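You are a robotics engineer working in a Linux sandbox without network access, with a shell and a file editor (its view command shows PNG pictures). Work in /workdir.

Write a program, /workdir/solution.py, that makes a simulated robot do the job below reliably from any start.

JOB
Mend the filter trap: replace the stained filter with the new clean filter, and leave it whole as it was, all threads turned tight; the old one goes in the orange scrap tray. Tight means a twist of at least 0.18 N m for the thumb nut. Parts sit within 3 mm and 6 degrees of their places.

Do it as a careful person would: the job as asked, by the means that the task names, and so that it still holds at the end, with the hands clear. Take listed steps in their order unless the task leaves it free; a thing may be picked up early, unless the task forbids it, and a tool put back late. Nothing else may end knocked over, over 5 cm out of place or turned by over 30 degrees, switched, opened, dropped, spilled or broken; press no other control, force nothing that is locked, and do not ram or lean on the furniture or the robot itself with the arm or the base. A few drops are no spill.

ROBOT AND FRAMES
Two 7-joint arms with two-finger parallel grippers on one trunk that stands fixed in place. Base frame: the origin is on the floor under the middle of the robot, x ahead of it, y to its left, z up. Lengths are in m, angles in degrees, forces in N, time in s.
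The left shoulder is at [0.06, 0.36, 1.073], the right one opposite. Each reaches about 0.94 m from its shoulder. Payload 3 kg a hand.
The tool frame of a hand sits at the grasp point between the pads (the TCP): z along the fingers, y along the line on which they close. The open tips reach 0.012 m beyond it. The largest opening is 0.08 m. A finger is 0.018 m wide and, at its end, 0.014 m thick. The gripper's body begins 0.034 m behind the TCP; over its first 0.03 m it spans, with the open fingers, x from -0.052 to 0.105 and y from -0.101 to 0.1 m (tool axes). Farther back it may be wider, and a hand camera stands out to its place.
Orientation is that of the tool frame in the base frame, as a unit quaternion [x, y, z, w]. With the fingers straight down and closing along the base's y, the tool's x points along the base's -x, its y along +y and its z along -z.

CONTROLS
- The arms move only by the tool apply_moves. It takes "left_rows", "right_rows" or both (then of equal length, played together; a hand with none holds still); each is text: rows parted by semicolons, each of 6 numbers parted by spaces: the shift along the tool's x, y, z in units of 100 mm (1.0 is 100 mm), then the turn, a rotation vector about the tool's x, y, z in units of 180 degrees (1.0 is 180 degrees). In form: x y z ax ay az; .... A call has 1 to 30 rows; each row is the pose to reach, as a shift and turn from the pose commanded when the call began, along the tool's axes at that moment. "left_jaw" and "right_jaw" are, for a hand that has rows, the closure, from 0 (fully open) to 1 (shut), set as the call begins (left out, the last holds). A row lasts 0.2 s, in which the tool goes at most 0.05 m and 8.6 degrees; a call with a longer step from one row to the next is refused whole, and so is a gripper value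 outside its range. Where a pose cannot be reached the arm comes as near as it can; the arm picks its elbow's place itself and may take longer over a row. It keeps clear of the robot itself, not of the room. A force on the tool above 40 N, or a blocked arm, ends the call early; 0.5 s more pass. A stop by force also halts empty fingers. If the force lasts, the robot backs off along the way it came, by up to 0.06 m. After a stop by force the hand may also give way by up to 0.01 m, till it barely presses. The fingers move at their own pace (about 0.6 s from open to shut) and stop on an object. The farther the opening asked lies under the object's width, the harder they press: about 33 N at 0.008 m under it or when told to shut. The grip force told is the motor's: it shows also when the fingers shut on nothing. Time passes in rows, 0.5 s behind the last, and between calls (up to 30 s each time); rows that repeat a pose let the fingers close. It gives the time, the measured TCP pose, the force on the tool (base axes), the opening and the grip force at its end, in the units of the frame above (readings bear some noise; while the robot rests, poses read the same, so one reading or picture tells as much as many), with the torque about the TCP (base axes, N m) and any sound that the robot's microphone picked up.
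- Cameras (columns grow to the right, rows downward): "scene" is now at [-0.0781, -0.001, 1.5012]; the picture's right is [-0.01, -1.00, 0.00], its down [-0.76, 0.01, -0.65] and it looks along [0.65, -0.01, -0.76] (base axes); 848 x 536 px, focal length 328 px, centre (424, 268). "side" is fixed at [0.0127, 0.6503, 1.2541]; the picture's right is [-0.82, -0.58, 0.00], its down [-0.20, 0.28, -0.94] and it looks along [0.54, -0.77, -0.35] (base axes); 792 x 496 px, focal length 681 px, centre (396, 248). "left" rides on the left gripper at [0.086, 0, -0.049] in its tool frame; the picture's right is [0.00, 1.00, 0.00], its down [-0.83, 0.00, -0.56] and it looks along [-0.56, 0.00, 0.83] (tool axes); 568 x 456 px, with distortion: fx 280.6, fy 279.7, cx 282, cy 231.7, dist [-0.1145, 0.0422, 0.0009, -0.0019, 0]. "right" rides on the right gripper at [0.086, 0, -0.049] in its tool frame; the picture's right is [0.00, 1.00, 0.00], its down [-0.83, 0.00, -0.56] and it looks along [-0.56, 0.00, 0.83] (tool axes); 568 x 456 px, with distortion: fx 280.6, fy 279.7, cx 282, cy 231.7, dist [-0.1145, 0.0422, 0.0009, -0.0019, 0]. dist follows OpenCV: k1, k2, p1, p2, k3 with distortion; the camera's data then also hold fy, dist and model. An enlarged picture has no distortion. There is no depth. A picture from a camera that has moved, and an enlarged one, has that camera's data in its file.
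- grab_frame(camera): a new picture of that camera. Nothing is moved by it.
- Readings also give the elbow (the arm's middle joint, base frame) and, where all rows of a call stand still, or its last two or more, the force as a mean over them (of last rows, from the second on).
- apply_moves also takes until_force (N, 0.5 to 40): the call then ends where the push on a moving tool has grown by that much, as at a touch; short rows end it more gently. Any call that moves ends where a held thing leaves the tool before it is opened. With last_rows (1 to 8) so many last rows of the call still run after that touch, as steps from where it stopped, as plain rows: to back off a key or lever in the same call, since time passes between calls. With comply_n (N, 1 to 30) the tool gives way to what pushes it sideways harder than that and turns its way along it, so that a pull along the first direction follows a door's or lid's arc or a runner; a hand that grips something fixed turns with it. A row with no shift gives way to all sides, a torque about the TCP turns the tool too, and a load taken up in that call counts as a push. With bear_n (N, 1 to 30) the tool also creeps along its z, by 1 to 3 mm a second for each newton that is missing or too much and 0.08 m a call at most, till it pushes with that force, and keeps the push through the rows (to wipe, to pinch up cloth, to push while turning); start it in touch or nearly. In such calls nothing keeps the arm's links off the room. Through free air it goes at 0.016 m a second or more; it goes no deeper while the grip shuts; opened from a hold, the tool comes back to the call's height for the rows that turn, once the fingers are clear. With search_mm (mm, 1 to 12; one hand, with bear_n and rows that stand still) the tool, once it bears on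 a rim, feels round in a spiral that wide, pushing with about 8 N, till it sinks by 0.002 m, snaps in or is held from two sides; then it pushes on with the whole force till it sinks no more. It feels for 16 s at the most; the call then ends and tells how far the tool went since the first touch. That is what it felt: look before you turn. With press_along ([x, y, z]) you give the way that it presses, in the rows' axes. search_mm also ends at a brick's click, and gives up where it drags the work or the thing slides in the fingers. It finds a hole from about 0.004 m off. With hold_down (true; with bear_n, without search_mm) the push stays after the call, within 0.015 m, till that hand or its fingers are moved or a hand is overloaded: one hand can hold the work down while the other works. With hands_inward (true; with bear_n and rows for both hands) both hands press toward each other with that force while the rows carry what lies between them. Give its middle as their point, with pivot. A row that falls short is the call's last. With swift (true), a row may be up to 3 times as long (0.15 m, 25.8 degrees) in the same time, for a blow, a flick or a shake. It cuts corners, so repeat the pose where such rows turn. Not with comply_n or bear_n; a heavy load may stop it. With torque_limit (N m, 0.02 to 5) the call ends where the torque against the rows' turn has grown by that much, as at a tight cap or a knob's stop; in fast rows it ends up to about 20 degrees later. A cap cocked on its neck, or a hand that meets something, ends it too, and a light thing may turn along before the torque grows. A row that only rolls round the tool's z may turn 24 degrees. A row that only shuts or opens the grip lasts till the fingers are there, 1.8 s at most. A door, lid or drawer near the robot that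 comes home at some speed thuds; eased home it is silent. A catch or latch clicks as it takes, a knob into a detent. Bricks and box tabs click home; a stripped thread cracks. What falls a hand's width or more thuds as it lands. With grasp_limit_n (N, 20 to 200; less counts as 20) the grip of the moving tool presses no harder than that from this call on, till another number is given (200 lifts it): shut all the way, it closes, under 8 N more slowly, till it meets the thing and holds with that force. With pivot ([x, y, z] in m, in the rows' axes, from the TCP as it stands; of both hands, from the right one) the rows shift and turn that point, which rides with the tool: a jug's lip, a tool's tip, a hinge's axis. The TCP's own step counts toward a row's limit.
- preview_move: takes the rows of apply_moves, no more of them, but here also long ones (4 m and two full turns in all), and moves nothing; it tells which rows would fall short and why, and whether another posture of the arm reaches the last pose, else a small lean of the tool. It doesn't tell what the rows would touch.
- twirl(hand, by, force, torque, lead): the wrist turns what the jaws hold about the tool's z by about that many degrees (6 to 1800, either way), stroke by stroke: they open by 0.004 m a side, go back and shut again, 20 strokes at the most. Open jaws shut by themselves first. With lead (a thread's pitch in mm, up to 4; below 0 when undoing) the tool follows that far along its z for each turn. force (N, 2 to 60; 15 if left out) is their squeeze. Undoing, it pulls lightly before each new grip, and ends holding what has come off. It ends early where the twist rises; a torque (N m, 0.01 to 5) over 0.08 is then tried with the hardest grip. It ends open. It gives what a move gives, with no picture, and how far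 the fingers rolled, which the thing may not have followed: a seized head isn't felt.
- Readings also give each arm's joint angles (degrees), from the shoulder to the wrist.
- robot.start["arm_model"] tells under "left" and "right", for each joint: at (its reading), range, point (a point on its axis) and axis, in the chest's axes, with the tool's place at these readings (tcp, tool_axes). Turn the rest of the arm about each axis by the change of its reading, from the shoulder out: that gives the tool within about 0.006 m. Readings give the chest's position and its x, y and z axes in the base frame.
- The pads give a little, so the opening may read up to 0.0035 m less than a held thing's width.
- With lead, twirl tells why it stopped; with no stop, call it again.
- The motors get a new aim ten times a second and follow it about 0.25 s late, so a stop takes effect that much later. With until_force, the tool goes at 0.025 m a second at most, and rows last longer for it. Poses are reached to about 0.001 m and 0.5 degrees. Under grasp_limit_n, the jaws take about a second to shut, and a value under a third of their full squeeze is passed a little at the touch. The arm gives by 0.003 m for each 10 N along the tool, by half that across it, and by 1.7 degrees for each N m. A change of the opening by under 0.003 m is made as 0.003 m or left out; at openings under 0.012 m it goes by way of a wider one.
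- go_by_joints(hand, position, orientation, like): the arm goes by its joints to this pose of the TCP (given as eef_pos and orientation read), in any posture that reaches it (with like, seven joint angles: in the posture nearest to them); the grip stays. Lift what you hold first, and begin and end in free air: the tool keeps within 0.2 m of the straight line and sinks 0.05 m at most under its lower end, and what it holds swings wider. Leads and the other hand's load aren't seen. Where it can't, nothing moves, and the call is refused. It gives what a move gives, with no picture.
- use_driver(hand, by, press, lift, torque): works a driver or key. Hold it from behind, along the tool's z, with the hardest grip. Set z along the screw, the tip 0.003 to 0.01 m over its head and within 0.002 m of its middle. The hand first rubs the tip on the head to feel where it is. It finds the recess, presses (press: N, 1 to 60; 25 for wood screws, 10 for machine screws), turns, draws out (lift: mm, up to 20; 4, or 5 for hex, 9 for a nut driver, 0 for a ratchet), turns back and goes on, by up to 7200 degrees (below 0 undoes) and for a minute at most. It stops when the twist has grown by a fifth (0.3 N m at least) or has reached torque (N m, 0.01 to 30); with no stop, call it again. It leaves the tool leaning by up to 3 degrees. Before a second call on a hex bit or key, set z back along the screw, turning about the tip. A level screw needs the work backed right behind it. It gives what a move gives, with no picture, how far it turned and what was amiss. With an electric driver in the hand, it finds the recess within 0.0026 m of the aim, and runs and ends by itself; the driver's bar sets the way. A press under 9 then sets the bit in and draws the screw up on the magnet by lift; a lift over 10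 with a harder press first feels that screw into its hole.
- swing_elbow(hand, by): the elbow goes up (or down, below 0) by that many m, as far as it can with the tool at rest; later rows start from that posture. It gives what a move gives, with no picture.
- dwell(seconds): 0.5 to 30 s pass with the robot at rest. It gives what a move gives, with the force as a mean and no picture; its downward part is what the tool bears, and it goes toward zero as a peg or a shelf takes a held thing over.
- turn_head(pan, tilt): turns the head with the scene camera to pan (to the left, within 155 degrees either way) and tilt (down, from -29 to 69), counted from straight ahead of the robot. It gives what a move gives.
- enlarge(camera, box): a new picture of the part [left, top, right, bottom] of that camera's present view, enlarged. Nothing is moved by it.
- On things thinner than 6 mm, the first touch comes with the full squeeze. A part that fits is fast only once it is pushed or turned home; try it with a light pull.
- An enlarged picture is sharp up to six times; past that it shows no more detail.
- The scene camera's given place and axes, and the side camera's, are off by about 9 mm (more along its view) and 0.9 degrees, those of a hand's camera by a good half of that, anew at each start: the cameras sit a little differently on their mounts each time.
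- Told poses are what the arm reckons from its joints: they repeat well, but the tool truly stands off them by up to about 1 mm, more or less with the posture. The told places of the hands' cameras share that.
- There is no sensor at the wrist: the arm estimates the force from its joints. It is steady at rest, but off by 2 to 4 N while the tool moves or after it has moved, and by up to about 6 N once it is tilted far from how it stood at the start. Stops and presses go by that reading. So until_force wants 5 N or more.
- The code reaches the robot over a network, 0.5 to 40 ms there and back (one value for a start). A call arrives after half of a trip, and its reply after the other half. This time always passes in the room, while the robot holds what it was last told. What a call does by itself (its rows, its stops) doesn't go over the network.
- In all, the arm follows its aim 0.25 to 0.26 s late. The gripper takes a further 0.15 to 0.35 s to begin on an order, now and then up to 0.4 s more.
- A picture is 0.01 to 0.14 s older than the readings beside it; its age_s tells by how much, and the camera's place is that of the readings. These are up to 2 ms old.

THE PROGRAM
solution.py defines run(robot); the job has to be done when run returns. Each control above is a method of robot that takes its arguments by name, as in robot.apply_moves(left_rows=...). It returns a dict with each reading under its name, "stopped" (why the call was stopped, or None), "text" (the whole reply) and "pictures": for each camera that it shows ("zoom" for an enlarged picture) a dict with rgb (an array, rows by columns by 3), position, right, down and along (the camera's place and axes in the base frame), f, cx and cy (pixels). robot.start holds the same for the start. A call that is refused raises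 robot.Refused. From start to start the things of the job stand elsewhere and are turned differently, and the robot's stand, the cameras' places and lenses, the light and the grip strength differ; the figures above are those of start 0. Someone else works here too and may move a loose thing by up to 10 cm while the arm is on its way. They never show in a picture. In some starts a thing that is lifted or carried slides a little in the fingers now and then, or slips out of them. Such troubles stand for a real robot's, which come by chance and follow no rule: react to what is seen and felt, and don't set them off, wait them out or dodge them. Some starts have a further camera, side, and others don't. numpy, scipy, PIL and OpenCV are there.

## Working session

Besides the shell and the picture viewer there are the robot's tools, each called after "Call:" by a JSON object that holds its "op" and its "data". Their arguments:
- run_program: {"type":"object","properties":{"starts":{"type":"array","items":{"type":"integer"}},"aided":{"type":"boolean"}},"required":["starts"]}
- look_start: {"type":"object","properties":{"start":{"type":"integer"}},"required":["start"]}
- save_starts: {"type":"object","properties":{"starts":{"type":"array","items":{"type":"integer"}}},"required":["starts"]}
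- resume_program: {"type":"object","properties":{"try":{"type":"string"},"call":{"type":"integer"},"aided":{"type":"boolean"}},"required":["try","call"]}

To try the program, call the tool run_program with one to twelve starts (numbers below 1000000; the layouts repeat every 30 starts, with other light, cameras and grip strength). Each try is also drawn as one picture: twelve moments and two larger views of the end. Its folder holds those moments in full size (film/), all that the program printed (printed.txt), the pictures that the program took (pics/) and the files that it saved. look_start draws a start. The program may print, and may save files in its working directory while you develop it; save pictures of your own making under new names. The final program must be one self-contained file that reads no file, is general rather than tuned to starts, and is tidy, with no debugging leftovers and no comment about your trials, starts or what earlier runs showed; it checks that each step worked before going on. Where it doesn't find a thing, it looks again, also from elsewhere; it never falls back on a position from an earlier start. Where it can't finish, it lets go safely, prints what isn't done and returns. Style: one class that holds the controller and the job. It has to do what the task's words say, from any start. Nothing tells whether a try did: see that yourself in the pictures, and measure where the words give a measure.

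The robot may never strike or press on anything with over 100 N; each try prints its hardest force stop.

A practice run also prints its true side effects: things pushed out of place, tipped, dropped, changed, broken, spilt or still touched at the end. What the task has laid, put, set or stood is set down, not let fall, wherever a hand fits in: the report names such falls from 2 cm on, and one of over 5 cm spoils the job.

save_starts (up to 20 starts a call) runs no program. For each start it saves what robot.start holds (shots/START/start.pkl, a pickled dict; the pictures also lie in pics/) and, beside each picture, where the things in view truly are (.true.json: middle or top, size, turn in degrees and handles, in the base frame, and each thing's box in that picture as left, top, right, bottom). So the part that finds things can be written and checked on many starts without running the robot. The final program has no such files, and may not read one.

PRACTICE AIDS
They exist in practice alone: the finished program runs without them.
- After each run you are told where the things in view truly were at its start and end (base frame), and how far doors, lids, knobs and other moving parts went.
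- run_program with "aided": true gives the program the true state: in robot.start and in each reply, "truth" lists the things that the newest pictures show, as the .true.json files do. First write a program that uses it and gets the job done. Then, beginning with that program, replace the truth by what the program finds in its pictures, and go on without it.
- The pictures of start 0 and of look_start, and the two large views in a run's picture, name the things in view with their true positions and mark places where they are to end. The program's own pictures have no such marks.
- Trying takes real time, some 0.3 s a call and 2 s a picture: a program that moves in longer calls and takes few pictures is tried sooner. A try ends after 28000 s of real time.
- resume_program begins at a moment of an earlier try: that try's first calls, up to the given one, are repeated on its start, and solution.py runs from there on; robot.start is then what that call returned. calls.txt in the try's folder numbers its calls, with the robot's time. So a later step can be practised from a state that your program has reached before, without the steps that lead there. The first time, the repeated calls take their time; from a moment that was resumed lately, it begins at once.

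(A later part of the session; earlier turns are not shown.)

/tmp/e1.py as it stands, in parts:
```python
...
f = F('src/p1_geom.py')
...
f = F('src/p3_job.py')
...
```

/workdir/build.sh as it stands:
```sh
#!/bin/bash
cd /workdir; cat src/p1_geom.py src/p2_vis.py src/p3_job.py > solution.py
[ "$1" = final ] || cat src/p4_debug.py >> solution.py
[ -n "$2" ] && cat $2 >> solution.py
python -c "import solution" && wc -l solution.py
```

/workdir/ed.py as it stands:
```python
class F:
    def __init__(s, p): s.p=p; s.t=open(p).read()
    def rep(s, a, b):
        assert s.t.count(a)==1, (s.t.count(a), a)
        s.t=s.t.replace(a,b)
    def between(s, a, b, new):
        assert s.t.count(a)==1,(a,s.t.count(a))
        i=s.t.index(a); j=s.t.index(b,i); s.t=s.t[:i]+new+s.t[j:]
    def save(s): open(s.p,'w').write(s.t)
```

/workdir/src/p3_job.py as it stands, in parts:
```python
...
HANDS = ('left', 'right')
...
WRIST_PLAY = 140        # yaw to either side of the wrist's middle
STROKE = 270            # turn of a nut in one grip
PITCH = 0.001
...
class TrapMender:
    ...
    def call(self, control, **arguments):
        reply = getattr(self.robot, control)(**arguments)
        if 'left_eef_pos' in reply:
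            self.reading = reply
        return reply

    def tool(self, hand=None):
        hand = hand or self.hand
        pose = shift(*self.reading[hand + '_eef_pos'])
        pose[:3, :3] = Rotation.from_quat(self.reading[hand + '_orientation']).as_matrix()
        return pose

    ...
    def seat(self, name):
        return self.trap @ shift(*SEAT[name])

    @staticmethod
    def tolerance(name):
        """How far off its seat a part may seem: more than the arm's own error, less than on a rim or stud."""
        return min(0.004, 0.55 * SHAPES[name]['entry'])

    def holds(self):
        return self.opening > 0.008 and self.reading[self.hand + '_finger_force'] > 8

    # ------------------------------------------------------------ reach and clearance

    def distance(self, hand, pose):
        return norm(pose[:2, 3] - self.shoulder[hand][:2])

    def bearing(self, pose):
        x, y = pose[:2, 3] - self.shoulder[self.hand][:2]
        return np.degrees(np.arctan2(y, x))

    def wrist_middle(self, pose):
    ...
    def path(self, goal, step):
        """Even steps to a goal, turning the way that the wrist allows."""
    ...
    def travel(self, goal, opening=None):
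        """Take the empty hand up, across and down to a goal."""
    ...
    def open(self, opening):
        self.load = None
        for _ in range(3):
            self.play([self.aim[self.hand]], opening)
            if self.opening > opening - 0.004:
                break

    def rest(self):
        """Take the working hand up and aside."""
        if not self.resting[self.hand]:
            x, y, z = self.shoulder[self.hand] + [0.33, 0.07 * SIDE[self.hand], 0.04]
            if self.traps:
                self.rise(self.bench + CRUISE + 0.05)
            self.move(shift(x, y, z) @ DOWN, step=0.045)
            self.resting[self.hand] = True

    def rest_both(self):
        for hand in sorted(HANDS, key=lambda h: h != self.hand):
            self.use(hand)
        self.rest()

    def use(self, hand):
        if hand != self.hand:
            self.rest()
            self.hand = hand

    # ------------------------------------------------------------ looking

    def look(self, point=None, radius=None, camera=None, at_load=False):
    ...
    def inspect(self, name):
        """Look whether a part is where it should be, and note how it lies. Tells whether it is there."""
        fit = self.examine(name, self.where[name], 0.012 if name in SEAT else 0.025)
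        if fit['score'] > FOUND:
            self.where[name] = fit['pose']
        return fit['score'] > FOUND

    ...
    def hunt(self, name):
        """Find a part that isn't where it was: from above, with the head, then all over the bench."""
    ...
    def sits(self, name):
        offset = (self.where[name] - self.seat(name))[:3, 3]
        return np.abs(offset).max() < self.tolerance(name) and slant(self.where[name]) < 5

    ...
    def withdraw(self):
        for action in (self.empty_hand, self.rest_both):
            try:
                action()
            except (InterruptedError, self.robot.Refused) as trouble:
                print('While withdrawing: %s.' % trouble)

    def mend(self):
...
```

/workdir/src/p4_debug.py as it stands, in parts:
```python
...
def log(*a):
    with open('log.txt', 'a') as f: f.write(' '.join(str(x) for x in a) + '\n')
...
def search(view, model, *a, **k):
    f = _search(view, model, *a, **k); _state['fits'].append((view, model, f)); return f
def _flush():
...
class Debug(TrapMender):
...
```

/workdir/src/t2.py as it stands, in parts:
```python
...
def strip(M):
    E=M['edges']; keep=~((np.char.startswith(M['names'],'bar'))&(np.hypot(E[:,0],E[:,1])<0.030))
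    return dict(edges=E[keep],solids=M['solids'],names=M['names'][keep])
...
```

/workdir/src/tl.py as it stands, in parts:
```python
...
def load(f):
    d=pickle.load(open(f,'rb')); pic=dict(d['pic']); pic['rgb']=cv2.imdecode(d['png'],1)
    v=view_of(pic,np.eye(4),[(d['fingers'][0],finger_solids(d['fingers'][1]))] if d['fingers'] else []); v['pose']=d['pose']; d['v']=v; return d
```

Call:
{"op": "run_program", "data": {"starts": [88,148,178,133,143,156,186,81,84,85,87,89], "aided": true}}

```text
start 88: the program ran to its end; ended at 791 s after 463 calls; force stops 0; side effects: none; picture: runs/024_start88/film.png
truly, at the start (base frame, m): clean filter middle [0.677, -0.075, 0.769], turned 137.0 degrees; red collar middle [0.77, 0.05, 0.803], turned -90.0 degrees; trap lid middle [0.77, 0.05, 0.825], turned -90.0 degrees; thumb nut middle [0.77, 0.1, 0.826], turned -90.0 degrees; thumb nut middle [0.77, 0.0, 0.826], turned -90.0 degrees; orange scrap tray top [0.848, -0.135, 0.764], turned 45.0 degrees; bench scale tare button middle [0.874, 0.265, 0.779], slid to -0.0 (shut 0.0, open 0.002)
truly, at the end (base frame, m): clean filter middle [0.77, 0.05, 0.799], turned 68.0 degrees; red collar middle [0.771, 0.05, 0.803], turned -109.0 degrees; trap lid middle [0.77, 0.05, 0.825], turned -90.0 degrees; thumb nut middle [0.77, 0.1, 0.826], turned -112.0 degrees; thumb nut middle [0.77, 0.0, 0.826], turned 19.0 degrees; stained filter middle [0.847, -0.135, 0.773], turned -105.0 degrees; orange scrap tray top [0.848, -0.135, 0.764], turned 45.0 degrees
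truly, parts that move: bench scale tare button slides from 0 (shut) to 2 (open) mm: -0 at the start, -0 to -0 on the way, -0 at the end; cleaning spray trigger turns from 0 (shut) to 20 (open) degrees: -0 at the start, -0 to -0 on the way, -0 at the end
(injected drop of the first nut)
Trouble: the first nut has left the fingers.
(injected drop of the first nut)
Trouble: the first nut has left the fingers.
(injected drop of the second nut)
Trouble: the second nut has left the fingers.
The trap is mended.
sim 791 s, real 835 s, calls 463

start 148: the program ran to its end; ended at 786 s after 444 calls; force stops 0; side effects: none; picture: runs/024_start148/film.png
truly, at the start (base frame, m): clean filter middle [0.677, -0.075, 0.769], turned 137.0 degrees; red collar middle [0.77, 0.05, 0.803], turned -90.0 degrees; trap lid middle [0.77, 0.05, 0.825], turned -90.0 degrees; thumb nut middle [0.77, 0.1, 0.826], turned -90.0 degrees; thumb nut middle [0.77, 0.0, 0.826], turned -90.0 degrees; orange scrap tray top [0.848, -0.135, 0.764], turned 45.0 degrees; scrap tray middle [0.848, -0.135, 0.774], turned 45.0 degrees
truly, at the end (base frame, m): clean filter middle [0.77, 0.05, 0.799], turned 145.0 degrees; red collar middle [0.77, 0.05, 0.803], turned -148.0 degrees; trap lid middle [0.771, 0.05, 0.825], turned -90.0 degrees; thumb nut middle [0.77, 0.1, 0.826], turned -125.0 degrees; thumb nut middle [0.77, 0.0, 0.826], turned -34.0 degrees; stained filter middle [0.84, -0.145, 0.773], turned -120.0 degrees; orange scrap tray top [0.848, -0.135, 0.764], turned 45.0 degrees
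truly, parts that move: bench scale tare button slides from 0 (shut) to 2 (open) mm: -0 at the start, -0 to -0 on the way, -0 at the end; cleaning spray trigger turns from 0 (shut) to 20 (open) degrees: -0 at the start, -0 to -0 on the way, -0 at the end
(injected drop of the first nut)
Trouble: the first nut has left the fingers.
(injected drop of the collar)
Trouble: the collar has left the fingers.
The trap is mended.
sim 786 s, real 800 s, calls 444

start 178: the program ran to its end; ended at 826 s after 474 calls; force stops 0; side effects: none; picture: runs/024_start178/film.png
truly, at the start (base frame, m): clean filter middle [0.677, -0.075, 0.769], turned 137.0 degrees; red collar middle [0.77, 0.05, 0.803], turned -90.0 degrees; trap lid middle [0.77, 0.05, 0.825], turned -90.0 degrees; thumb nut middle [0.77, 0.1, 0.826], turned -90.0 degrees; thumb nut middle [0.77, 0.0, 0.826], turned -90.0 degrees; orange scrap tray top [0.848, -0.135, 0.764], turned 45.0 degrees; scrap tray middle [0.848, -0.135, 0.774], turned 45.0 degrees
truly, at the end (base frame, m): clean filter middle [0.77, 0.05, 0.799], turned 107.0 degrees; red collar middle [0.77, 0.05, 0.803], turned -14.0 degrees; trap lid middle [0.771, 0.049, 0.825], turned -90.0 degrees; thumb nut middle [0.77, 0.1, 0.826], turned -120.0 degrees; thumb nut middle [0.77, 0.0, 0.826], turned 156.0 degrees; stained filter middle [0.814, -0.136, 0.773], turned -100.0 degrees; orange scrap tray top [0.848, -0.135, 0.764], turned 45.0 degrees
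truly, parts that move: bench scale tare button slides from 0 (shut) to 2 (open) mm: -0 at the start, -0 to -0 on the way, -0 at the end; cleaning spray trigger turns from 0 (shut) to 20 (open) degrees: -0 at the start, -0 to -0 on the way, -0 at the end
Trouble: the second nut has left the fingers.
(injected drop of the collar)
Trouble: the collar has left the fingers.
(injected drop of the stained filter)
Trouble: the stained filter has left the fingers.
Trouble: the collar has left the fingers.
The trap is mended.
sim 826 s, real 871 s, calls 474

start 133: the program ran to its end; ended at 823 s after 460 calls; force stops 0; side effects: none; picture: runs/024_start133/film.png
truly, at the start (base frame, m): clean filter middle [0.685, -0.112, 0.769], turned 104.0 degrees; red collar middle [0.77, 0.0, 0.803], turned -90.0 degrees; trap lid middle [0.77, 0.0, 0.825], turned -90.0 degrees; thumb nut middle [0.77, 0.05, 0.826], turned -90.0 degrees; thumb nut middle [0.77, -0.05, 0.826], turned -90.0 degrees; orange scrap tray top [0.845, -0.112, 0.767], turned -95.0 degrees; bench scale tare button middle [0.874, 0.215, 0.779], slid to -0.0 (shut 0.0, open 0.002); scrap tray middle [0.846, -0.112, 0.777], turned -95.0 degrees
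truly, at the end (base frame, m): clean filter middle [0.77, 0.0, 0.799], turned 124.0 degrees; red collar middle [0.77, 0.0, 0.803], turned -19.0 degrees; trap lid middle [0.771, -0.001, 0.825], turned -90.0 degrees; thumb nut middle [0.77, 0.05, 0.826], turned 132.0 degrees; thumb nut middle [0.77, -0.05, 0.826], turned -144.0 degrees; stained filter middle [0.847, -0.12, 0.776], turned -104.0 degrees; orange scrap tray top [0.845, -0.112, 0.767], turned -95.0 degrees
truly, parts that move: bench scale tare button slides from 0 (shut) to 2 (open) mm: -0 at the start, -0 to -0 on the way, -0 at the end; cleaning spray trigger turns from 0 (shut) to 20 (open) degrees: -0 at the start, -0 to -0 on the way, -0 at the end
(injected drop of the lid)
Trouble: the lid has left the fingers.
(injected drop of the lid)
Trouble: the lid has left the fingers.
Trouble: the lid has left the fingers.
(injected drop of the collar)
Trouble: the collar has left the fingers.
The trap is mended.
sim 823 s, real 851 s, calls 460

start 143: the program ran to its end; ended at 744 s after 446 calls; force stops 0; side effects: none; picture: runs/024_start143/film.png
truly, at the start (base frame, m): clean filter middle [0.65, -0.153, 0.769], turned -143.0 degrees; red collar middle [0.77, 0.05, 0.803], turned -90.0 degrees; trap lid middle [0.77, 0.05, 0.825], turned -90.0 degrees; thumb nut middle [0.77, 0.1, 0.826], turned -90.0 degrees; thumb nut middle [0.77, 0.0, 0.826], turned -90.0 degrees; orange scrap tray top [0.811, -0.152, 0.764], turned 178.0 degrees; bench scale tare button middle [0.874, 0.265, 0.779], slid to -0.0 (shut 0.0, open 0.002)
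truly, at the end (base frame, m): clean filter middle [0.77, 0.05, 0.799], turned -144.0 degrees; red collar middle [0.771, 0.05, 0.803], turned -90.0 degrees; trap lid middle [0.77, 0.05, 0.825], turned -90.0 degrees; thumb nut middle [0.77, 0.1, 0.826], turned -119.0 degrees; thumb nut middle [0.77, 0.0, 0.826], turned 151.0 degrees; stained filter middle [0.811, -0.152, 0.773], turned -15.0 degrees; orange scrap tray top [0.811, -0.152, 0.764], turned 178.0 degrees
truly, parts that move: bench scale tare button slides from 0 (shut) to 2 (open) mm: -0 at the start, -0 to -0 on the way, -0 at the end; cleaning spray trigger turns from 0 (shut) to 20 (open) degrees: -0 at the start, -0 to -0 on the way, -0 at the end
(injected drop of the first nut)
Trouble: the first nut has left the fingers.
(injected drop of the lid)
Trouble: the lid has left the fingers.
The trap is mended.
sim 744 s, real 789 s, calls 446

start 156: the program ran to its end; ended at 826 s after 496 calls; force stops 0; side effects: none; picture: runs/024_start156/film.png
truly, at the start (base frame, m): clean filter middle [0.686, -0.043, 0.769], turned 107.0 degrees; red collar middle [0.57, 0.1, 0.803], turned -90.0 degrees; trap lid middle [0.57, 0.1, 0.825], turned -90.0 degrees; thumb nut middle [0.57, 0.15, 0.826], turned -90.0 degrees; thumb nut middle [0.57, 0.05, 0.826], turned -90.0 degrees; orange scrap tray top [0.527, -0.053, 0.764], turned 81.0 degrees; bench scale tare button middle [0.674, 0.315, 0.779], slid to -0.0 (shut 0.0, open 0.002); batch card middle [0.71, 0.17, 0.761], turned -86.0 degrees; bench scale middle [0.76, 0.37, 0.769], turned -90.0 degrees; cleaning spray trigger middle [0.99, -0.129, 0.94], turned to -0.0 degrees (shut 0.0, open 20.0); scrap tray middle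 [0.527, -0.053, 0.774], turned 81.0 degrees; rubber stamp middle [0.83, 0.17, 0.799], turned -90.0 degrees; sponge middle [0.83, -0.09, 0.776]; cleaning spray middle [0.98, -0.1, 0.872], turned 110.0 degrees; ink pad middle [0.835, 0.05, 0.768], turned -90.0 degrees
truly, at the end (base frame, m): clean filter middle [0.57, 0.1, 0.799], turned 88.0 degrees; red collar middle [0.57, 0.1, 0.803], turned -130.0 degrees; trap lid middle [0.57, 0.1, 0.825], turned -90.0 degrees; thumb nut middle [0.57, 0.15, 0.826], turned -131.0 degrees; thumb nut middle [0.57, 0.05, 0.826], turned 143.0 degrees; stained filter middle [0.527, -0.053, 0.773], turned -30.0 degrees; orange scrap tray top [0.527, -0.053, 0.764], turned 81.0 degrees
truly, parts that move: bench scale tare button slides from 0 (shut) to 2 (open) mm: -0 at the start, -0 to -0 on the way, -0 at the end; cleaning spray trigger turns from 0 (shut) to 20 (open) degrees: -0 at the start, -0 to -0 on the way, -0 at the end
(injected drop of the collar)
Trouble: the collar has left the fingers.
Trouble: the collar has left the fingers.
(injected drop of the collar)
Trouble: the collar has left the fingers.
(injected drop of the first nut)
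Trouble: the first nut has left the fingers.
Trouble: the second nut has left the fingers.
The trap is mended.
sim 826 s, real 856 s, calls 496

start 186: the program ran to its end; ended at 787 s after 466 calls; force stops 0; side effects: none; picture: runs/024_start186/film.png
truly, at the start (base frame, m): clean filter middle [0.686, -0.043, 0.769], turned 107.0 degrees; red collar middle [0.57, 0.1, 0.803], turned -90.0 degrees; trap lid middle [0.57, 0.1, 0.825], turned -90.0 degrees; thumb nut middle [0.57, 0.15, 0.826], turned -90.0 degrees; thumb nut middle [0.57, 0.05, 0.826], turned -90.0 degrees; orange scrap tray top [0.527, -0.053, 0.764], turned 81.0 degrees; bench scale tare button middle [0.674, 0.315, 0.779], slid to -0.0 (shut 0.0, open 0.002); bench scale middle [0.76, 0.37, 0.769], turned -90.0 degrees; batch card middle [0.71, 0.17, 0.761], turned -86.0 degrees; scrap tray middle [0.527, -0.053, 0.774], turned 81.0 degrees; sponge middle [0.83, -0.09, 0.776]; vaporiser core middle [0.708, 0.563, 0.772], turned -86.0 degrees; cleaning spray trigger middle [0.99, -0.129, 0.94], turned to -0.0 degrees (shut 0.0, open 20.0)
truly, at the end (base frame, m): clean filter middle [0.57, 0.1, 0.799], turned 104.0 degrees; red collar middle [0.57, 0.1, 0.803], turned -102.0 degrees; trap lid middle [0.57, 0.1, 0.825], turned -90.0 degrees; thumb nut middle [0.57, 0.15, 0.826], turned -120.0 degrees; thumb nut middle [0.57, 0.05, 0.826], turned 138.0 degrees; stained filter middle [0.529, -0.055, 0.773], turned -30.0 degrees; orange scrap tray top [0.527, -0.054, 0.764], turned 80.0 degrees
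truly, parts that move: bench scale tare button slides from 0 (shut) to 2 (open) mm: -0 at the start, -0 to -0 on the way, -0 at the end; cleaning spray trigger turns from 0 (shut) to 20 (open) degrees: -0 at the start, -0 to -0 on the way, -0 at the end
(injected drop of the stained filter)
Trouble: the stained filter has left the fingers.
(injected drop of the stained filter)
Trouble: the stained filter has left the fingers.
(injected drop of the clean filter)
Trouble: the clean filter has left the fingers.
The trap is mended.
sim 787 s, real 794 s, calls 466

start 81: the program ran to its end; ended at 691 s after 413 calls; force stops 0; side effects: none; picture: runs/024_start81/film.png
truly, at the start (base frame, m): clean filter middle [0.415, -0.021, 0.769], turned 42.0 degrees; red collar middle [0.57, 0.2, 0.803], turned -90.0 degrees; trap lid middle [0.57, 0.2, 0.825], turned -90.0 degrees; thumb nut middle [0.57, 0.25, 0.826], turned -90.0 degrees; thumb nut middle [0.57, 0.15, 0.826], turned -90.0 degrees; orange scrap tray top [0.591, 0.004, 0.764], turned -25.0 degrees; scrap tray middle [0.591, 0.004, 0.774], turned -25.0 degrees; sponge middle [0.83, 0.01, 0.776]; cleaning spray trigger middle [0.99, -0.029, 0.94], turned to -0.0 degrees (shut 0.0, open 20.0); bench scale tare button middle [0.674, 0.415, 0.779], slid to -0.0 (shut 0.0, open 0.002); cleaning spray middle [0.98, 0.0, 0.872], turned 110.0 degrees; ink pad middle [0.835, 0.15, 0.768], turned -90.0 degrees; bench scale middle [0.76, 0.47, 0.769], turned -90.0 degrees
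truly, at the end (base frame, m): clean filter middle [0.571, 0.2, 0.799], turned 54.0 degrees; red collar middle [0.57, 0.199, 0.803], turned -64.0 degrees; trap lid middle [0.571, 0.199, 0.825], turned -90.0 degrees; thumb nut middle [0.57, 0.25, 0.826], turned -103.0 degrees; thumb nut middle [0.57, 0.15, 0.826], turned -110.0 degrees; stained filter middle [0.593, 0.002, 0.773], turned -134.0 degrees; orange scrap tray top [0.591, 0.004, 0.764], turned -25.0 degrees; bench scale tare button middle [0.674, 0.415, 0.779], slid to -0.0 (shut 0.0, open 0.002)
truly, parts that move: cleaning spray trigger turns from 0 (shut) to 20 (open) degrees: -0 at the start, -0 to -0 on the way, -0 at the end; bench scale tare button slides from 0 (shut) to 2 (open) mm: -0 at the start, -0 to -0 on the way, -0 at the end
(injected drop of the collar)
Trouble: the collar has left the fingers.
(injected drop of the collar)
Trouble: the collar has left the fingers.
The trap is mended.
sim 691 s, real 699 s, calls 413

start 84: the program ran to its end; ended at 921 s after 505 calls; force stops 0; side effects: none; picture: runs/024_start84/film.png
truly, at the start (base frame, m): clean filter middle [0.46, 0.043, 0.769], turned 112.0 degrees; red collar middle [0.57, 0.05, 0.803], turned -90.0 degrees; trap lid middle [0.57, 0.05, 0.825], turned -90.0 degrees; thumb nut middle [0.57, 0.1, 0.826], turned -90.0 degrees; thumb nut middle [0.57, 0.0, 0.826], turned -90.0 degrees; orange scrap tray top [0.565, -0.148, 0.764], turned 173.0 degrees; bench scale tare button middle [0.674, 0.265, 0.779], slid to -0.0 (shut 0.0, open 0.002); bench scale middle [0.76, 0.32, 0.769], turned -90.0 degrees; scrap tray middle [0.565, -0.148, 0.774], turned 173.0 degrees; vaporiser core middle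 [0.708, 0.513, 0.772], turned -86.0 degrees; batch card middle [0.71, 0.12, 0.761], turned -86.0 degrees; vaporiser core middle [0.725, 0.559, 0.772], turned 78.0 degrees; rubber stamp middle [0.83, 0.12, 0.799], turned -90.0 degrees; core tray middle [0.785, 0.585, 0.781], turned -90.0 degrees
truly, at the end (base frame, m): clean filter middle [0.57, 0.05, 0.799], turned 122.0 degrees; red collar middle [0.571, 0.05, 0.803], turned -106.0 degrees; trap lid middle [0.571, 0.049, 0.825], turned -90.0 degrees; thumb nut middle [0.57, 0.1, 0.826], turned 132.0 degrees; thumb nut middle [0.57, 0.0, 0.826], turned 143.0 degrees; stained filter middle [0.565, -0.148, 0.773], turned -75.0 degrees; orange scrap tray top [0.565, -0.148, 0.764], turned 173.0 degrees
truly, parts that move: bench scale tare button slides from 0 (shut) to 2 (open) mm: -0 at the start, -0 to -0 on the way, -0 at the end; cleaning spray trigger turns from 0 (shut) to 20 (open) degrees: -0 at the start, -0 to -0 on the way, -0 at the end
(injected drop of the lid)
Trouble: the lid has left the fingers.
(injected drop of the collar)
Trouble: the collar has left the fingers.
(injected drop of the first nut)
Trouble: the first nut has left the fingers.
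The trap is mended.
sim 921 s, real 963 s, calls 505

start 85: the program ran to its end; ended at 957 s after 568 calls; force stops 0; side effects: none; picture: runs/024_start85/film.png
truly, at the start (base frame, m): clean filter middle [0.683, 0.045, 0.769], turned 71.0 degrees; red collar middle [0.77, 0.1, 0.803], turned -90.0 degrees; trap lid middle [0.77, 0.1, 0.825], turned -90.0 degrees; thumb nut middle [0.77, 0.15, 0.826], turned -90.0 degrees; thumb nut middle [0.77, 0.05, 0.826], turned -90.0 degrees; orange scrap tray top [0.703, -0.083, 0.764], turned 124.0 degrees; scrap tray middle [0.703, -0.083, 0.774], turned 124.0 degrees; bench scale tare button middle [0.874, 0.315, 0.779], slid to -0.0 (shut 0.0, open 0.002)
truly, at the end (base frame, m): clean filter middle [0.77, 0.1, 0.799], turned 50.0 degrees; red collar middle [0.769, 0.1, 0.803], turned -109.0 degrees; trap lid middle [0.771, 0.1, 0.825], turned -90.0 degrees; thumb nut middle [0.77, 0.15, 0.826], turned -113.0 degrees; thumb nut middle [0.77, 0.05, 0.826], turned -159.0 degrees; stained filter middle [0.706, -0.085, 0.773], turned -45.0 degrees; orange scrap tray top [0.703, -0.083, 0.764], turned 124.0 degrees
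truly, parts that move: bench scale tare button slides from 0 (shut) to 2 (open) mm: -0 at the start, -0 to -0 on the way, -0 at the end
(injected drop of the first nut)
Trouble: the first nut has left the fingers.
(injected drop of the first nut)
Trouble: the first nut has left the fingers.
(injected drop of the first nut)
Trouble: the first nut has left the fingers.
Trouble: the first nut has left the fingers.
Trouble: the first nut has left the fingers.
The trap is mended.
sim 957 s, real 959 s, calls 568

start 87: the program ran to its end; ended at 750 s after 449 calls; force stops 0; side effects: none; picture: runs/024_start87/film.png
truly, at the start (base frame, m): clean filter middle [0.466, -0.029, 0.769], turned -36.0 degrees; red collar middle [0.62, 0.2, 0.803], turned -90.0 degrees; trap lid middle [0.62, 0.2, 0.825], turned -90.0 degrees; thumb nut middle [0.62, 0.25, 0.826], turned -90.0 degrees; thumb nut middle [0.62, 0.15, 0.826], turned -90.0 degrees; orange scrap tray top [0.582, 0.045, 0.764], turned 70.0 degrees; scrap tray middle [0.582, 0.045, 0.774], turned 70.0 degrees
truly, at the end (base frame, m): clean filter middle [0.62, 0.2, 0.799], turned -64.0 degrees; red collar middle [0.621, 0.201, 0.803], turned -90.0 degrees; trap lid middle [0.62, 0.2, 0.825], turned -90.0 degrees; thumb nut middle [0.62, 0.25, 0.826], turned 39.0 degrees; thumb nut middle [0.62, 0.15, 0.826], turned -112.0 degrees; stained filter middle [0.585, 0.044, 0.773], turned -29.0 degrees; orange scrap tray top [0.582, 0.045, 0.764], turned 70.0 degrees
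truly, parts that move: bench scale tare button slides from 0 (shut) to 2 (open) mm: -0 at the start, -0 to -0 on the way, -0 at the end; cleaning spray trigger turns from 0 (shut) to 20 (open) degrees: -0 at the start, -0 to -0 on the way, -0 at the end
(injected drop of the second nut)
Trouble: the second nut has left the fingers.
Trouble: the first nut has left the fingers.
(injected drop of the second nut)
Trouble: the second nut has left the fingers.
The trap is mended.
sim 750 s, real 759 s, calls 449

start 89: the program ran to its end; ended at 942 s after 554 calls; force stops 0; side effects: none; picture: runs/024_start89/film.png
truly, at the start (base frame, m): clean filter middle [0.557, 0.054, 0.769], turned 90.0 degrees; red collar middle [0.67, 0.0, 0.803], turned -90.0 degrees; trap lid middle [0.67, 0.0, 0.825], turned -90.0 degrees; thumb nut middle [0.67, 0.05, 0.826], turned -90.0 degrees; thumb nut middle [0.67, -0.05, 0.826], turned -90.0 degrees; orange scrap tray top [0.748, -0.162, 0.764], turned -20.0 degrees; scrap tray middle [0.748, -0.162, 0.774], turned -20.0 degrees; bench scale tare button middle [0.774, 0.215, 0.779], slid to -0.0 (shut 0.0, open 0.002); sponge middle [0.93, -0.19, 0.776]; bench scale middle [0.86, 0.27, 0.769], turned -90.0 degrees
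truly, at the end (base frame, m): clean filter middle [0.67, -0.001, 0.799], turned 92.0 degrees; red collar middle [0.67, -0.001, 0.803], turned 17.0 degrees; trap lid middle [0.67, 0.0, 0.825], turned -90.0 degrees; thumb nut middle [0.67, 0.05, 0.826], turned 147.0 degrees; thumb nut middle [0.67, -0.05, 0.826], turned 71.0 degrees; stained filter middle [0.748, -0.164, 0.773], turned -91.0 degrees; orange scrap tray top [0.748, -0.162, 0.764], turned -20.0 degrees
truly, parts that move: bench scale tare button slides from 0 (shut) to 2 (open) mm: -0 at the start, -0 to -0 on the way, -0 at the end; cleaning spray trigger turns from 0 (shut) to 20 (open) degrees: -0 at the start, -0 to -0 on the way, -0 at the end
(injected drop of the first nut)
Trouble: the first nut has left the fingers.
(injected drop of the first nut)
Trouble: the first nut has left the fingers.
(injected drop of the collar)
Trouble: the collar has left the fingers.
Trouble: the second nut has left the fingers.
The trap is mended.
sim 942 s, real 963 s, calls 554
```

```bash
cd /workdir && cat > post.py <<'EOF'
import sys, re, glob, numpy as np
for r in sorted(glob.glob('runs/' + sys.argv[1])):
    Q = {'l': [], 'r': []}; stops = []
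    for l in open(r + '/log.txt'):
        m = re.match(r'\s+#(\d+) t\S+ (\S+) ([lr]) .* Q (\[[^]]*\]) ?(.*)', l)
        if m:
            Q[m.group(3)].append([int(m.group(1))] + eval(m.group(4)))
            s = m.group(5)
            if s.strip() and not re.search('force on the tool changed|torque grew|twist|stops so far|left the|search|sank|fingers rolled', s): stops.append('#%s %s %s' % (m.group(1), m.group(2), s[:110]))
    out = []
    for h in 'lr':
        q = np.array(Q[h]); bad = q[(np.abs(q[:, 1]) > 80) | (np.abs(q[:, 3]) > 70)]
        out.append('%s q1 %d..%d q3 %d..%d q5 %d..%d q7 %d..%d wound %d from #%s' % (h, *[f(q[:, i]) for i in (1, 3, 5, 7) for f in (min, max)], len(bad), bad[0, 0] if len(bad) else '-'))
    print(r[-8:], ' | '.join(out)); [print('    ', s) for s in stops[:4]]
EOF
python post.py '024_*'
```

```text
start133 l q1 -3..58 q3 -44..22 q5 -29..44 q7 -182..84 wound 0 from #- | r q1 -24..35 q3 -11..53 q5 -53..7 q7 -166..98 wound 0 from #-
start143 l q1 -2..37 q3 -14..33 q5 -32..13 q7 -172..88 wound 0 from #- | r q1 -29..38 q3 -8..26 q5 -26..10 q7 -79..84 wound 0 from #-
start148 l q1 -7..40 q3 -22..38 q5 -38..12 q7 -166..87 wound 0 from #- | r q1 -39..38 q3 -9..48 q5 -48..16 q7 -168..96 wound 0 from #-
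start156 l q1 -48..52 q3 -25..46 q5 -39..36 q7 -170..87 wound 0 from #- | r q1 -18..47 q3 -9..28 q5 -28..10 q7 -74..85 wound 0 from #-
     #295 glide  ['heard: thud']
start178 l q1 -25..34 q3 -15..42 q5 -36..14 q7 -172..91 wound 0 from #- | r q1 -24..39 q3 -10..20 q5 -21..7 q7 -80..84 wound 0 from #-
start186 l q1 -15..159 q3 -146..48 q5 -40..62 q7 -182..87 wound 18 from #236 | r q1 -34..49 q3 -11..45 q5 -40..13 q7 -75..84 wound 0 from #-
_start81 l q1 -26..59 q3 -42..49 q5 -37..67 q7 -176..87 wound 0 from #- | r q1 -17..52 q3 -10..28 q5 -28..3 q7 -74..86 wound 0 from #-
_start84 l q1 -26..52 q3 -24..57 q5 -55..22 q7 -178..97 wound 0 from #- | r q1 -23..52 q3 -13..28 q5 -25..18 q7 -77..82 wound 0 from #-
     #165 glide  ['heard: thud']
_start85 l q1 -12..39 q3 -17..37 q5 -82..16 q7 -169..89 wound 0 from #- | r q1 -12..41 q3 -11..19 q5 -21..6 q7 -80..84 wound 0 from #-
_start87 l q1 -18..127 q3 -147..40 q5 -34..75 q7 -189..84 wound 2 from #385 | r q1 -9..53 q3 -16..20 q5 -22..6 q7 -80..84 wound 0 from #-
_start88 l q1 -5..36 q3 -13..34 q5 -33..28 q7 -172..90 wound 0 from #- | r q1 -9..42 q3 -13..15 q5 -17..11 q7 -80..83 wound 0 from #-
     #91 glide  ['heard: thud']
     #107 glide  ['heard: thud']
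_start89 l q1 -2..128 q3 -147..28 q5 -26..57 q7 -189..84 wound 7 from #202 | r q1 -24..41 q3 -16..50 q5 -98..42 q7 -163..87 wound 0 from #-
```

```bash
cd /workdir && q() { grep -E "^\s+#($2) " runs/$1/log.txt | sed -E "s/\{.*\} //; s/ F \[.* Q / Q /; s/\] \[.*/]/; s/  +/ /g" | cut -c1-130; echo; }; q 024_start186 "23[2-9]|24[0-2]|25[4-9]|26[0-2]"; q 024_start87 "38[2-9]"; q 024_start89 "199|20[0-9]|21[0-2]"
```

```text
 #232 t378.1 feel l 17 [574.6 12.1 788.9] yaw-95 Q [49, 42, -12, 101, -9, 48, -50] 
 #233 t379.9 shut l 1 [574.7 11.6 788.8] yaw-95 Q [48, 42, -12, 102, -9, 48, -50] 
 #234 t381.4 feel l 5 [574.7 11.9 803.1] yaw-95 Q [48, 40, -12, 102, -9, 49, -50] 
 #236 t389.1 glide l 23 [414.1 118.6 861.1] yaw9 Q [118, 19, -76, 160, -4, 1, 58] 
 #237 t390.5 glide l 4 [414. 118.4 831.4] yaw9 Q [102, 22, -60, 159, -4, -4, 59] 
 #239 t392.7 glide l 2 [414.1 118.3 821.4] yaw9 Q [98, 24, -56, 159, -4, -6, 60] 
 #241 t395.9 feel l 14 [414.1 118.1 786.9] yaw9 Q [88, 29, -44, 157, -4, -11, 62] stopped in row 13 (left hand): the force on the 
 #242 t396.9 feel l 3 [414.1 118.1 786.9] yaw9 Q [88, 29, -44, 157, -4, -11, 62] stopped in row 2 (left hand): the force on the to
 #254 t414.5 glide r 2 [401.7 120.1 852. ] yaw0 Q [18, 32, 37, 118, -30, 40, 74] 
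 #255 t419.8 feel r 24 [401.9 120.8 782.2] yaw0 Q [24, 40, 30, 116, -35, 34, 78] 
 #256 t421.3 shut r 1 [401.3 119.9 782.8] yaw0 Q [22, 40, 31, 116, -37, 34, 79] 
 #257 t422.8 feel r 5 [401.6 119.9 796. ] yaw0 Q [22, 38, 32, 116, -35, 35, 78] 
 #259 t428.9 glide r 26 [528.5 -54.2 832.1] yaw30 Q [-7, 31, 39, 124, -34, 35, 27] 
 #260 t429.8 glide r 2 [528.2 -54.1 831.7] yaw30 Q [-7, 31, 38, 124, -34, 35, 27] 
 #262 t430.8 glide r 2 [528.2 -54.8 822.2] yaw30 Q [-6, 33, 38, 123, -35, 35, 26] 

 #382 t628.0 glide l 5 [489.3 213.7 827.6] yaw-9 Q [16, 17, 14, 154, 40, -17, -22] 
 #384 t629.9 glide l 4 [489.7 212.7 880.4] yaw-9 Q [70, 8, -39, 155, 49, -5, -27] 
 #385 t631.5 glide l 5 [510.1 210. 880.9] yaw-20 Q [84, 16, -62, 141, 26, 34, -20] 
 #386 t633.0 glide l 5 [510.3 209.6 826.5] yaw-20 Q [72, 24, -48, 140, 39, 29, -29] 
 #388 t634.4 glide l 2 [510.4 209.7 826.5] yaw-20 Q [72, 24, -48, 140, 39, 29, -29] 
 #389 t638.3 feel l 17 [510.1 209.7 775.3] yaw-20 Q [64, 32, -38, 137, 50, 26, -37] 

 #199 t335.1 open l 1 [541.4 140.2 777.1] yaw-30 Q [72, 41, -44, 126, 53, 34, -41] 
 #200 t336.7 glide l 5 [541.4 140.4 831.9] yaw-30 Q [78, 34, -51, 128, 44, 38, -36] 
 #202 t338.5 glide l 6 [541. 139.9 929.3] yaw-30 Q [92, 23, -69, 129, 30, 46, -26] 
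 #203 t341.1 glide l 10 [ 390.4 430.1 1112.9] yaw0 Q [128, 48, -147, 148, 24, 77, -35] 
 #204 t345.4 glide r 18 [668. 1. 883.9] yaw0 Q [13, 42, 22, 88, -18, 54, 40] 
 #205 t346.3 glide r 2 [670.7 -0.2 884. ] yaw-0 Q [14, 42, 21, 87, -18, 54, 41] 
 #207 t347.4 glide r 2 [670.6 -0.1 884.1] yaw-0 Q [14, 42, 21, 87, -18, 54, 41] 
 #208 t351.3 feel r 17 [670.5 -1. 833.4] yaw-0 Q [13, 47, 21, 87, -20, 49, 42] 
 #209 t352.2 shut r 1 [670.5 -1.1 833.4] yaw-0 Q [13, 47, 21, 87, -20, 49, 42] 
 #210 t354.3 feel r 8 [669.9 -1.2 856.5] yaw-0 Q [13, 45, 22, 88, -20, 51, 42] 
 #212 t358.0 glide r 15 [ 581. -139.1 828.2] yaw59 Q [-11, 30, 32, 123, -28, 34, -17] 
```

```bash
cd /workdir && cat > /tmp/e4.py <<'EOF'
import sys; sys.path.insert(0, '/workdir')
from ed import F
f = F('src/p3_job.py')
f.rep("""STROKE = 270 """, """ELBOW_UP = [0, 0, 0, 120, 0, 60, 0]     # joint angles of the posture to work in
STROKE = 270 """)
f.rep("""    # ------------------------------------------------------------ reach and clearance
""", """    def wound(self):
        \"\"\"Whether the arm has wound itself round its shoulder, which shifts the poses that it tells.\"\"\"
        angles = self.reading[self.hand + '_joint angles']
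        return max(abs(angles[0]), abs(angles[2])) > 90

    # ------------------------------------------------------------ reach and clearance
""")
f.rep("""            self.resting[self.hand] = True

""", """            self.resting[self.hand] = True
            if self.wound():
                self.unwind()

    def unwind(self):
        \"\"\"Bring the arm back to its working posture, with the hand where it is.\"\"\"
        try:
            self.call('go_by_joints', hand=self.hand, position=self.reading[self.hand + '_eef_pos'],
                      orientation=self.reading[self.hand + '_orientation'], like=ELBOW_UP)
            self.aim[self.hand] = self.tool()
        except self.robot.Refused as reason:
            print('The %s arm keeps its posture: %s' % (self.hand, reason))

""")
f.rep("""        if hand != self.hand:
            self.rest()
""", """        if hand != self.hand or self.wound():
            self.rest()
""")
f.save()
EOF
python /tmp/e4.py && cat > x_res.py <<'EOF'

def run(robot):
    me = Debug.__new__(Debug); me.__dict__.update(pickle.load(open(sorted(__import__('glob').glob('/workdir/runs/021_start118/state*.pkl'))[-1], 'rb')))
    me.robot = robot; me.reading = robot.start
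    for h in HANDS:
        if h not in robot.start['pictures']: robot.start['pictures'][h] = robot.grab_frame(camera=h)['pictures'][h]
    me.aim = {h: me.tool(h) for h in HANDS}; me.ncall = 0
    me.hand = 'left'; me.resting = dict(left=False, right=True); name = 'second nut'; me.where[name] = me.seat(name)
    def see():
        me.inspect(name); print(me.reading['t'], me.reading['left_joint angles'], me.wound(), (me.where[name] - me.seat(name))[:3, 3] * 1000, me.sits(name))
    see(); pose = me.tool()
    me.use('left'); print(me.reading['text'][:600]); me.travel(pose); see(); me.withdraw()
EOF
./build.sh dev x_res.py
```

```text
1595 solution.py
```

Call:
{"op": "resume_program", "data": {"try": "020_start118", "call": 418, "aided": true}}

```text
start 118: the program ran to its end; ended at 751 s after 10 calls; force stops 0; side effects: none; picture: runs/025_start118/film.png
truly, at the start (base frame, m): clean filter middle [0.677, -0.075, 0.769], turned 137.0 degrees; red collar middle [0.77, 0.05, 0.803], turned -90.0 degrees; trap lid middle [0.77, 0.05, 0.825], turned -90.0 degrees; thumb nut middle [0.77, 0.1, 0.826], turned -90.0 degrees; thumb nut middle [0.77, 0.0, 0.826], turned -90.0 degrees; orange scrap tray top [0.848, -0.135, 0.764], turned 45.0 degrees; scrap tray middle [0.848, -0.135, 0.774], turned 45.0 degrees; bench scale tare button middle [0.874, 0.265, 0.779], slid to -0.0 (shut 0.0, open 0.002)
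truly, at the end (base frame, m): red collar middle [0.77, 0.049, 0.803], turned -100.0 degrees; trap lid middle [0.77, 0.049, 0.825], turned -90.0 degrees; thumb nut middle [0.77, 0.1, 0.826], turned -125.0 degrees; thumb nut middle [0.77, 0.0, 0.826], turned -124.0 degrees; stained filter middle [0.84, -0.145, 0.773], turned -90.0 degrees; orange scrap tray top [0.848, -0.135, 0.764], turned 45.0 degrees
truly, parts that move: bench scale tare button slides from 0 (shut) to 2 (open) mm: -0 at the start, -0 to -0 on the way, -0 at the end
728.5 [161.6, -81.2, -99.7, 65.6, -77.9, 85.0, -154.3] True [1.  0.4 2.6] True
t: 736.2
left_eef_pos: [0.3907, 0.4314, 1.1117]
left_orientation: [0.002, 1.0, 0.0, 0.0]
left_ft_force: [0.7, 0.9, -1.8]
left_wrist_torque: [-0.08, 0.01, -0.08]
left_opening: 0.0378
left_finger_force: 0.0
left_joint angles: [56.0, -68.2, -48.4, 145.2, -44.0, 92.7, 30.4]
left_elbow: [-0.042, 0.621, 1.2411]
right_eef_pos: [0.3896, -0.4293, 1.1134]
right_orientation: [-0.001, 1.0, -0.002, 0.001]
right_ft_force: [1.5, -1.5, 1.3]
right_wrist_torque: [0.1, 0.24, -0.07]
right_opening: 0.0374
right_finger_force: 0.1
right_joint angles: [-31.7, -42.2, 16.7, 149.1, 11.6, 72.1, -22.8]
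right_elbow: [-0.05
742.3 [161.4, -81.3, -99.6, 65.8, -78.1, 84.8, -154.3] True [1.4 0.4 2.9] True
```

```bash
cd /workdir && cat > /tmp/e5.py <<'EOF'
import sys; sys.path.insert(0, '/workdir')
from ed import F
f = F('src/p3_job.py')
f.between("    def wound(self):", "    # ------------------------------------------------------------ reach and clearance", """    def winding(self):
        \"\"\"How far the arm has wound itself round its shoulder. That shifts the poses that it tells.\"\"\"
        angles = self.reading[self.hand + '_joint angles']
        return max(abs(angles[0]), abs(angles[2]))

""")
f.rep("            if self.wound():\n", "            if self.winding() > 35:\n")
f.rep("or self.wound():", "or self.winding() > 90:")
f.save()
EOF
python /tmp/e5.py && sed -i 's/me.wound()/me.winding()/' x_res.py && ./build.sh dev x_res.py
```

```text
1595 solution.py
```

Call:
{"op": "resume_program", "data": {"try": "020_start118", "call": 418, "aided": true}}

```text
start 118: the program ran to its end; ended at 753 s after 11 calls; force stops 0; side effects: none; picture: runs/026_start118/film.png
truly, at the start (base frame, m): clean filter middle [0.677, -0.075, 0.769], turned 137.0 degrees; red collar middle [0.77, 0.05, 0.803], turned -90.0 degrees; trap lid middle [0.77, 0.05, 0.825], turned -90.0 degrees; thumb nut middle [0.77, 0.1, 0.826], turned -90.0 degrees; thumb nut middle [0.77, 0.0, 0.826], turned -90.0 degrees; orange scrap tray top [0.848, -0.135, 0.764], turned 45.0 degrees; scrap tray middle [0.848, -0.135, 0.774], turned 45.0 degrees; bench scale tare button middle [0.874, 0.265, 0.779], slid to -0.0 (shut 0.0, open 0.002)
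truly, at the end (base frame, m): red collar middle [0.77, 0.049, 0.803], turned -100.0 degrees; trap lid middle [0.77, 0.049, 0.825], turned -90.0 degrees; thumb nut middle [0.77, 0.1, 0.826], turned -125.0 degrees; thumb nut middle [0.77, 0.0, 0.826], turned -124.0 degrees; stained filter middle [0.84, -0.145, 0.773], turned -90.0 degrees; orange scrap tray top [0.848, -0.135, 0.764], turned 45.0 degrees
truly, parts that move: bench scale tare button slides from 0 (shut) to 2 (open) mm: -0 at the start, -0 to -0 on the way, -0 at the end
728.5 [161.6, -81.2, -99.7, 65.6, -77.9, 85.0, -154.3] 161.6 [1.  0.4 2.6] True
t: 738.8
left_eef_pos: [0.3906, 0.4317, 1.1125]
left_orientation: [0.003, 1.0, 0.001, 0.005]
left_ft_force: [0.3, 1.1, -1.8]
left_wrist_torque: [-0.06, -0.04, 0.0]
left_opening: 0.0378
left_finger_force: 0.0
left_joint angles: [-10.3, -40.4, -1.6, 149.6, -1.1, 70.2, -11.5]
left_elbow: [-0.08, 0.337, 1.367]
right_eef_pos: [0.3896, -0.4294, 1.1133]
right_orientation: [-0.001, 1.0, -0.002, 0.001]
right_ft_force: [1.4, -1.6, 1.0]
right_wrist_torque: [0.11, 0.15, -0.07]
right_opening: 0.0374
right_finger_force: 0.0
right_joint angles: [-31.7, -42.2, 16.7, 149.1, 11.6, 72.1, -22.8]
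right_elbow: [-0.
744.9 [11.6, 51.0, 12.7, 70.0, -11.2, 60.5, -174.6] 12.7 [ 0.  -0.1  1. ] True
```

```bash
cd /workdir && sed -i 's/if self.winding() > 35:/if self.winding() > 25:/' src/p3_job.py && cat > x_res.py <<'EOF'

def run(robot):
    me = Debug.__new__(Debug); me.__dict__.update(pickle.load(open(sorted(__import__('glob').glob('/workdir/runs/021_start126/state*.pkl'))[0], 'rb')))
    me.robot = robot; me.reading = robot.start
    for h in HANDS:
        if h not in robot.start['pictures']: robot.start['pictures'][h] = robot.grab_frame(camera=h)['pictures'][h]
    me.aim = {h: me.tool(h) for h in HANDS}; me.ncall = 0
    me.hand = 'left'; me.resting = dict(left=False, right=True); me.where['first nut'] = me.tool()
    me.hunt('first nut'); me.survey = lambda: None
    me.mend(); _flush()
EOF
./build.sh dev x_res.py
```

```text
1593 solution.py
```

Call:
{"op": "resume_program", "data": {"try": "020_start126", "call": 92, "aided": true}}

```text
start 126: the program crashed; ended at 156 s after 5 calls; force stops 0; side effects: none; picture: runs/027_start126/film.png
truly, at the start (base frame, m): clean filter middle [0.686, -0.043, 0.769], turned 107.0 degrees; red collar middle [0.57, 0.1, 0.803], turned -90.0 degrees; trap lid middle [0.57, 0.1, 0.825], turned -90.0 degrees; thumb nut middle [0.57, 0.15, 0.826], turned -90.0 degrees; thumb nut middle [0.57, 0.05, 0.826], turned -90.0 degrees; orange scrap tray top [0.527, -0.053, 0.764], turned 81.0 degrees; scrap tray middle [0.527, -0.053, 0.774], turned 81.0 degrees; sponge middle [0.83, -0.09, 0.776]; bench scale tare button middle [0.674, 0.315, 0.779], slid to -0.0 (shut 0.0, open 0.002); cleaning spray trigger middle [0.99, -0.129, 0.94], turned to -0.0 degrees (shut 0.0, open 20.0);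 ink pad middle [0.835, 0.05, 0.768], turned -90.0 degrees; cleaning spray middle [0.98, -0.1, 0.872], turned 110.0 degrees; batch card middle [0.71, 0.17, 0.761], turned -86.0 degrees
truly, at the end (base frame, m): clean filter middle [0.686, -0.043, 0.769], turned 107.0 degrees; red collar middle [0.57, 0.1, 0.803], turned -90.0 degrees; trap lid middle [0.57, 0.1, 0.825], turned -90.0 degrees; thumb nut middle [0.57, 0.15, 0.826], turned -90.0 degrees; thumb nut middle [0.507, 0.124, 0.768], turned -105.0 degrees; orange scrap tray top [0.527, -0.053, 0.764], turned 81.0 degrees; scrap tray middle [0.527, -0.053, 0.774], turned 81.0 degrees; batch card middle [0.71, 0.17, 0.761], turned -86.0 degrees; bench scale tare button middle [0.674, 0.315, 0.779], slid to -0.0 (shut 0.0, open 0.002); ink pad middle [0.835, 0.05, 0.768], turned -90.0 degrees; rubber stamp middle [0.83, 0.17, 0.799], turned -90.0 degrees; bench scale middle [0.76, 0.37, 0.769], turned -90.0 degrees; sponge middle [0.83, -0.09, 0.776]
truly, parts that move: bench scale tare button slides from 0 (shut) to 2 (open) mm: -0 at the start, -0 to -0 on the way, -0 at the end; cleaning spray trigger turns from 0 (shut) to 20 (open) degrees: -0 at the start, -0 to -0 on the way, -0 at the end
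Traceback (most recent call last):
  File "solution.py", line 1593, in run
    me.mend(); _flush()
    ~~~~~~~^^
  File "solution.py", line 1475, in mend
    self.carry_out(*steps[0][:2])
    ~~~~~~~~~~~~~~^^^^^^^^^^^^^^^
  File "solution.py", line 1572, in carry_out
    pickle.dump({k: v for k, v in self.__dict__.items() if k not in ('robot', 'reading', 'pic', 'truth')}, open('state%04d.pkl' % self.ncall, 'wb'))
    ~~~~~~~~~~~^^^^^^^^^^^^^^^^^^^^^^^^^^^^^^^^^^^^^^^^^^^^^^^^^^^^^^^^^^^^^^^^^^^^^^^^^^^^^^^^^^^^^^^^^^^^^^^^^^^^^^^^^^^^^^^^^^^^^^^^^^^^^^^^^^^^^
AttributeError: Can't get local object 'run.<locals>.<lambda>'
```

```bash
cd /workdir && sed -i 's/me.survey = lambda: None/Debug.survey = lambda s: None/' x_res.py && ./build.sh dev x_res.py
```

```text
1593 solution.py
```

Call:
{"op": "resume_program", "data": {"try": "020_start126", "call": 92, "aided": true}}

```text
start 126: the program ran to its end; ended at 783 s after 363 calls; force stops 0; side effects: none; picture: runs/028_start126/film.png
truly, at the start (base frame, m): clean filter middle [0.686, -0.043, 0.769], turned 107.0 degrees; red collar middle [0.57, 0.1, 0.803], turned -90.0 degrees; trap lid middle [0.57, 0.1, 0.825], turned -90.0 degrees; thumb nut middle [0.57, 0.15, 0.826], turned -90.0 degrees; thumb nut middle [0.57, 0.05, 0.826], turned -90.0 degrees; orange scrap tray top [0.527, -0.053, 0.764], turned 81.0 degrees; scrap tray middle [0.527, -0.053, 0.774], turned 81.0 degrees; sponge middle [0.83, -0.09, 0.776]; bench scale tare button middle [0.674, 0.315, 0.779], slid to -0.0 (shut 0.0, open 0.002); cleaning spray trigger middle [0.99, -0.129, 0.94], turned to -0.0 degrees (shut 0.0, open 20.0); ink pad middle [0.835, 0.05, 0.768], turned -90.0 degrees; cleaning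 spray middle [0.98, -0.1, 0.872], turned 110.0 degrees; batch card middle [0.71, 0.17, 0.761], turned -86.0 degrees
truly, at the end (base frame, m): clean filter middle [0.57, 0.1, 0.799], turned 117.0 degrees; red collar middle [0.57, 0.1, 0.803], turned -81.0 degrees; trap lid middle [0.57, 0.1, 0.825], turned -90.0 degrees; thumb nut middle [0.57, 0.15, 0.826], turned -114.0 degrees; thumb nut middle [0.57, 0.05, 0.826], turned -129.0 degrees; stained filter middle [0.527, -0.053, 0.773], turned -28.0 degrees; orange scrap tray top [0.527, -0.053, 0.764], turned 81.0 degrees
truly, parts that move: bench scale tare button slides from 0 (shut) to 2 (open) mm: -0 at the start, -0 to -0 on the way, -0 at the end; cleaning spray trigger turns from 0 (shut) to 20 (open) degrees: -0 at the start, -0 to -0 on the way, -0 at the end
Trouble: the lid has left the fingers.
The trap is mended.
```

```bash
cd /workdir && grep -E "STEP|TAKE|SEE inspect first|HUNT|RECOVER|SOUND" runs/028_start126/log.txt | sed -E 's/ERR.*//' | head -30 | cut -c1-150
```

```text
HUNT first nut
STEP set_aside first nut call 3 t 154.7
  SEE inspect first nut at [507.8 124.1 762.7] slant 0.4 yaw -90.0 
  TAKE first nut yaw 0 lean -23 held -23 effort 3.44
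  SEE inspect first nut at [425.  178.9 772. ] slant 89.9 yaw -89.8 
  SEE inspect first nut at [424.2 178.8 771.7] slant 90.4 yaw -89.7 
  TAKE first nut yaw -7 lean -18 held 72 effort 0.12
  SEE inspect first nut at [447.9 176.7 768.4] slant 0.4 yaw 149.6 
STEP set_aside second nut call 43 t 224.7
STEP set_aside lid call 99 t 335.7
  TAKE lid yaw -0 lean -0 held -0 effort 0.02
STEP set_aside collar call 117 t 361.4
  TAKE collar yaw -40 lean -0 held 0 effort 0.27
STEP scrap stained filter call 136 t 390.3
  TAKE stained filter yaw -40 lean -0 held -0 effort 0.48
STEP fit clean filter call 161 t 420.8
  TAKE clean filter yaw 30 lean -0 held 0 effort 0.01
STEP fit collar call 181 t 454.9
  TAKE collar yaw 10 lean -0 held 0 effort 0.03
STEP fit lid call 200 t 488.3
  TAKE lid yaw -0 lean -0 held -0 effort 0.00
RECOVER lid call 210
HUNT lid
  TAKE lid yaw 0 lean -0 held -0 effort 0.00
STEP screw_on first nut call 233 t 533.2
  SEE inspect first nut at [447.4 177.4 767.8] slant 0.2 yaw 149.6 
  TAKE first nut yaw -30 lean -0 held 0 effort 0.02
  SEE inspect first nut at [570.9  50.9 825.9] slant 0.2 yaw 89.8 
STEP screw_on second nut call 296 t 657.9
  TAKE second nut yaw -10 lean -0 held 0 effort 0.04
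```

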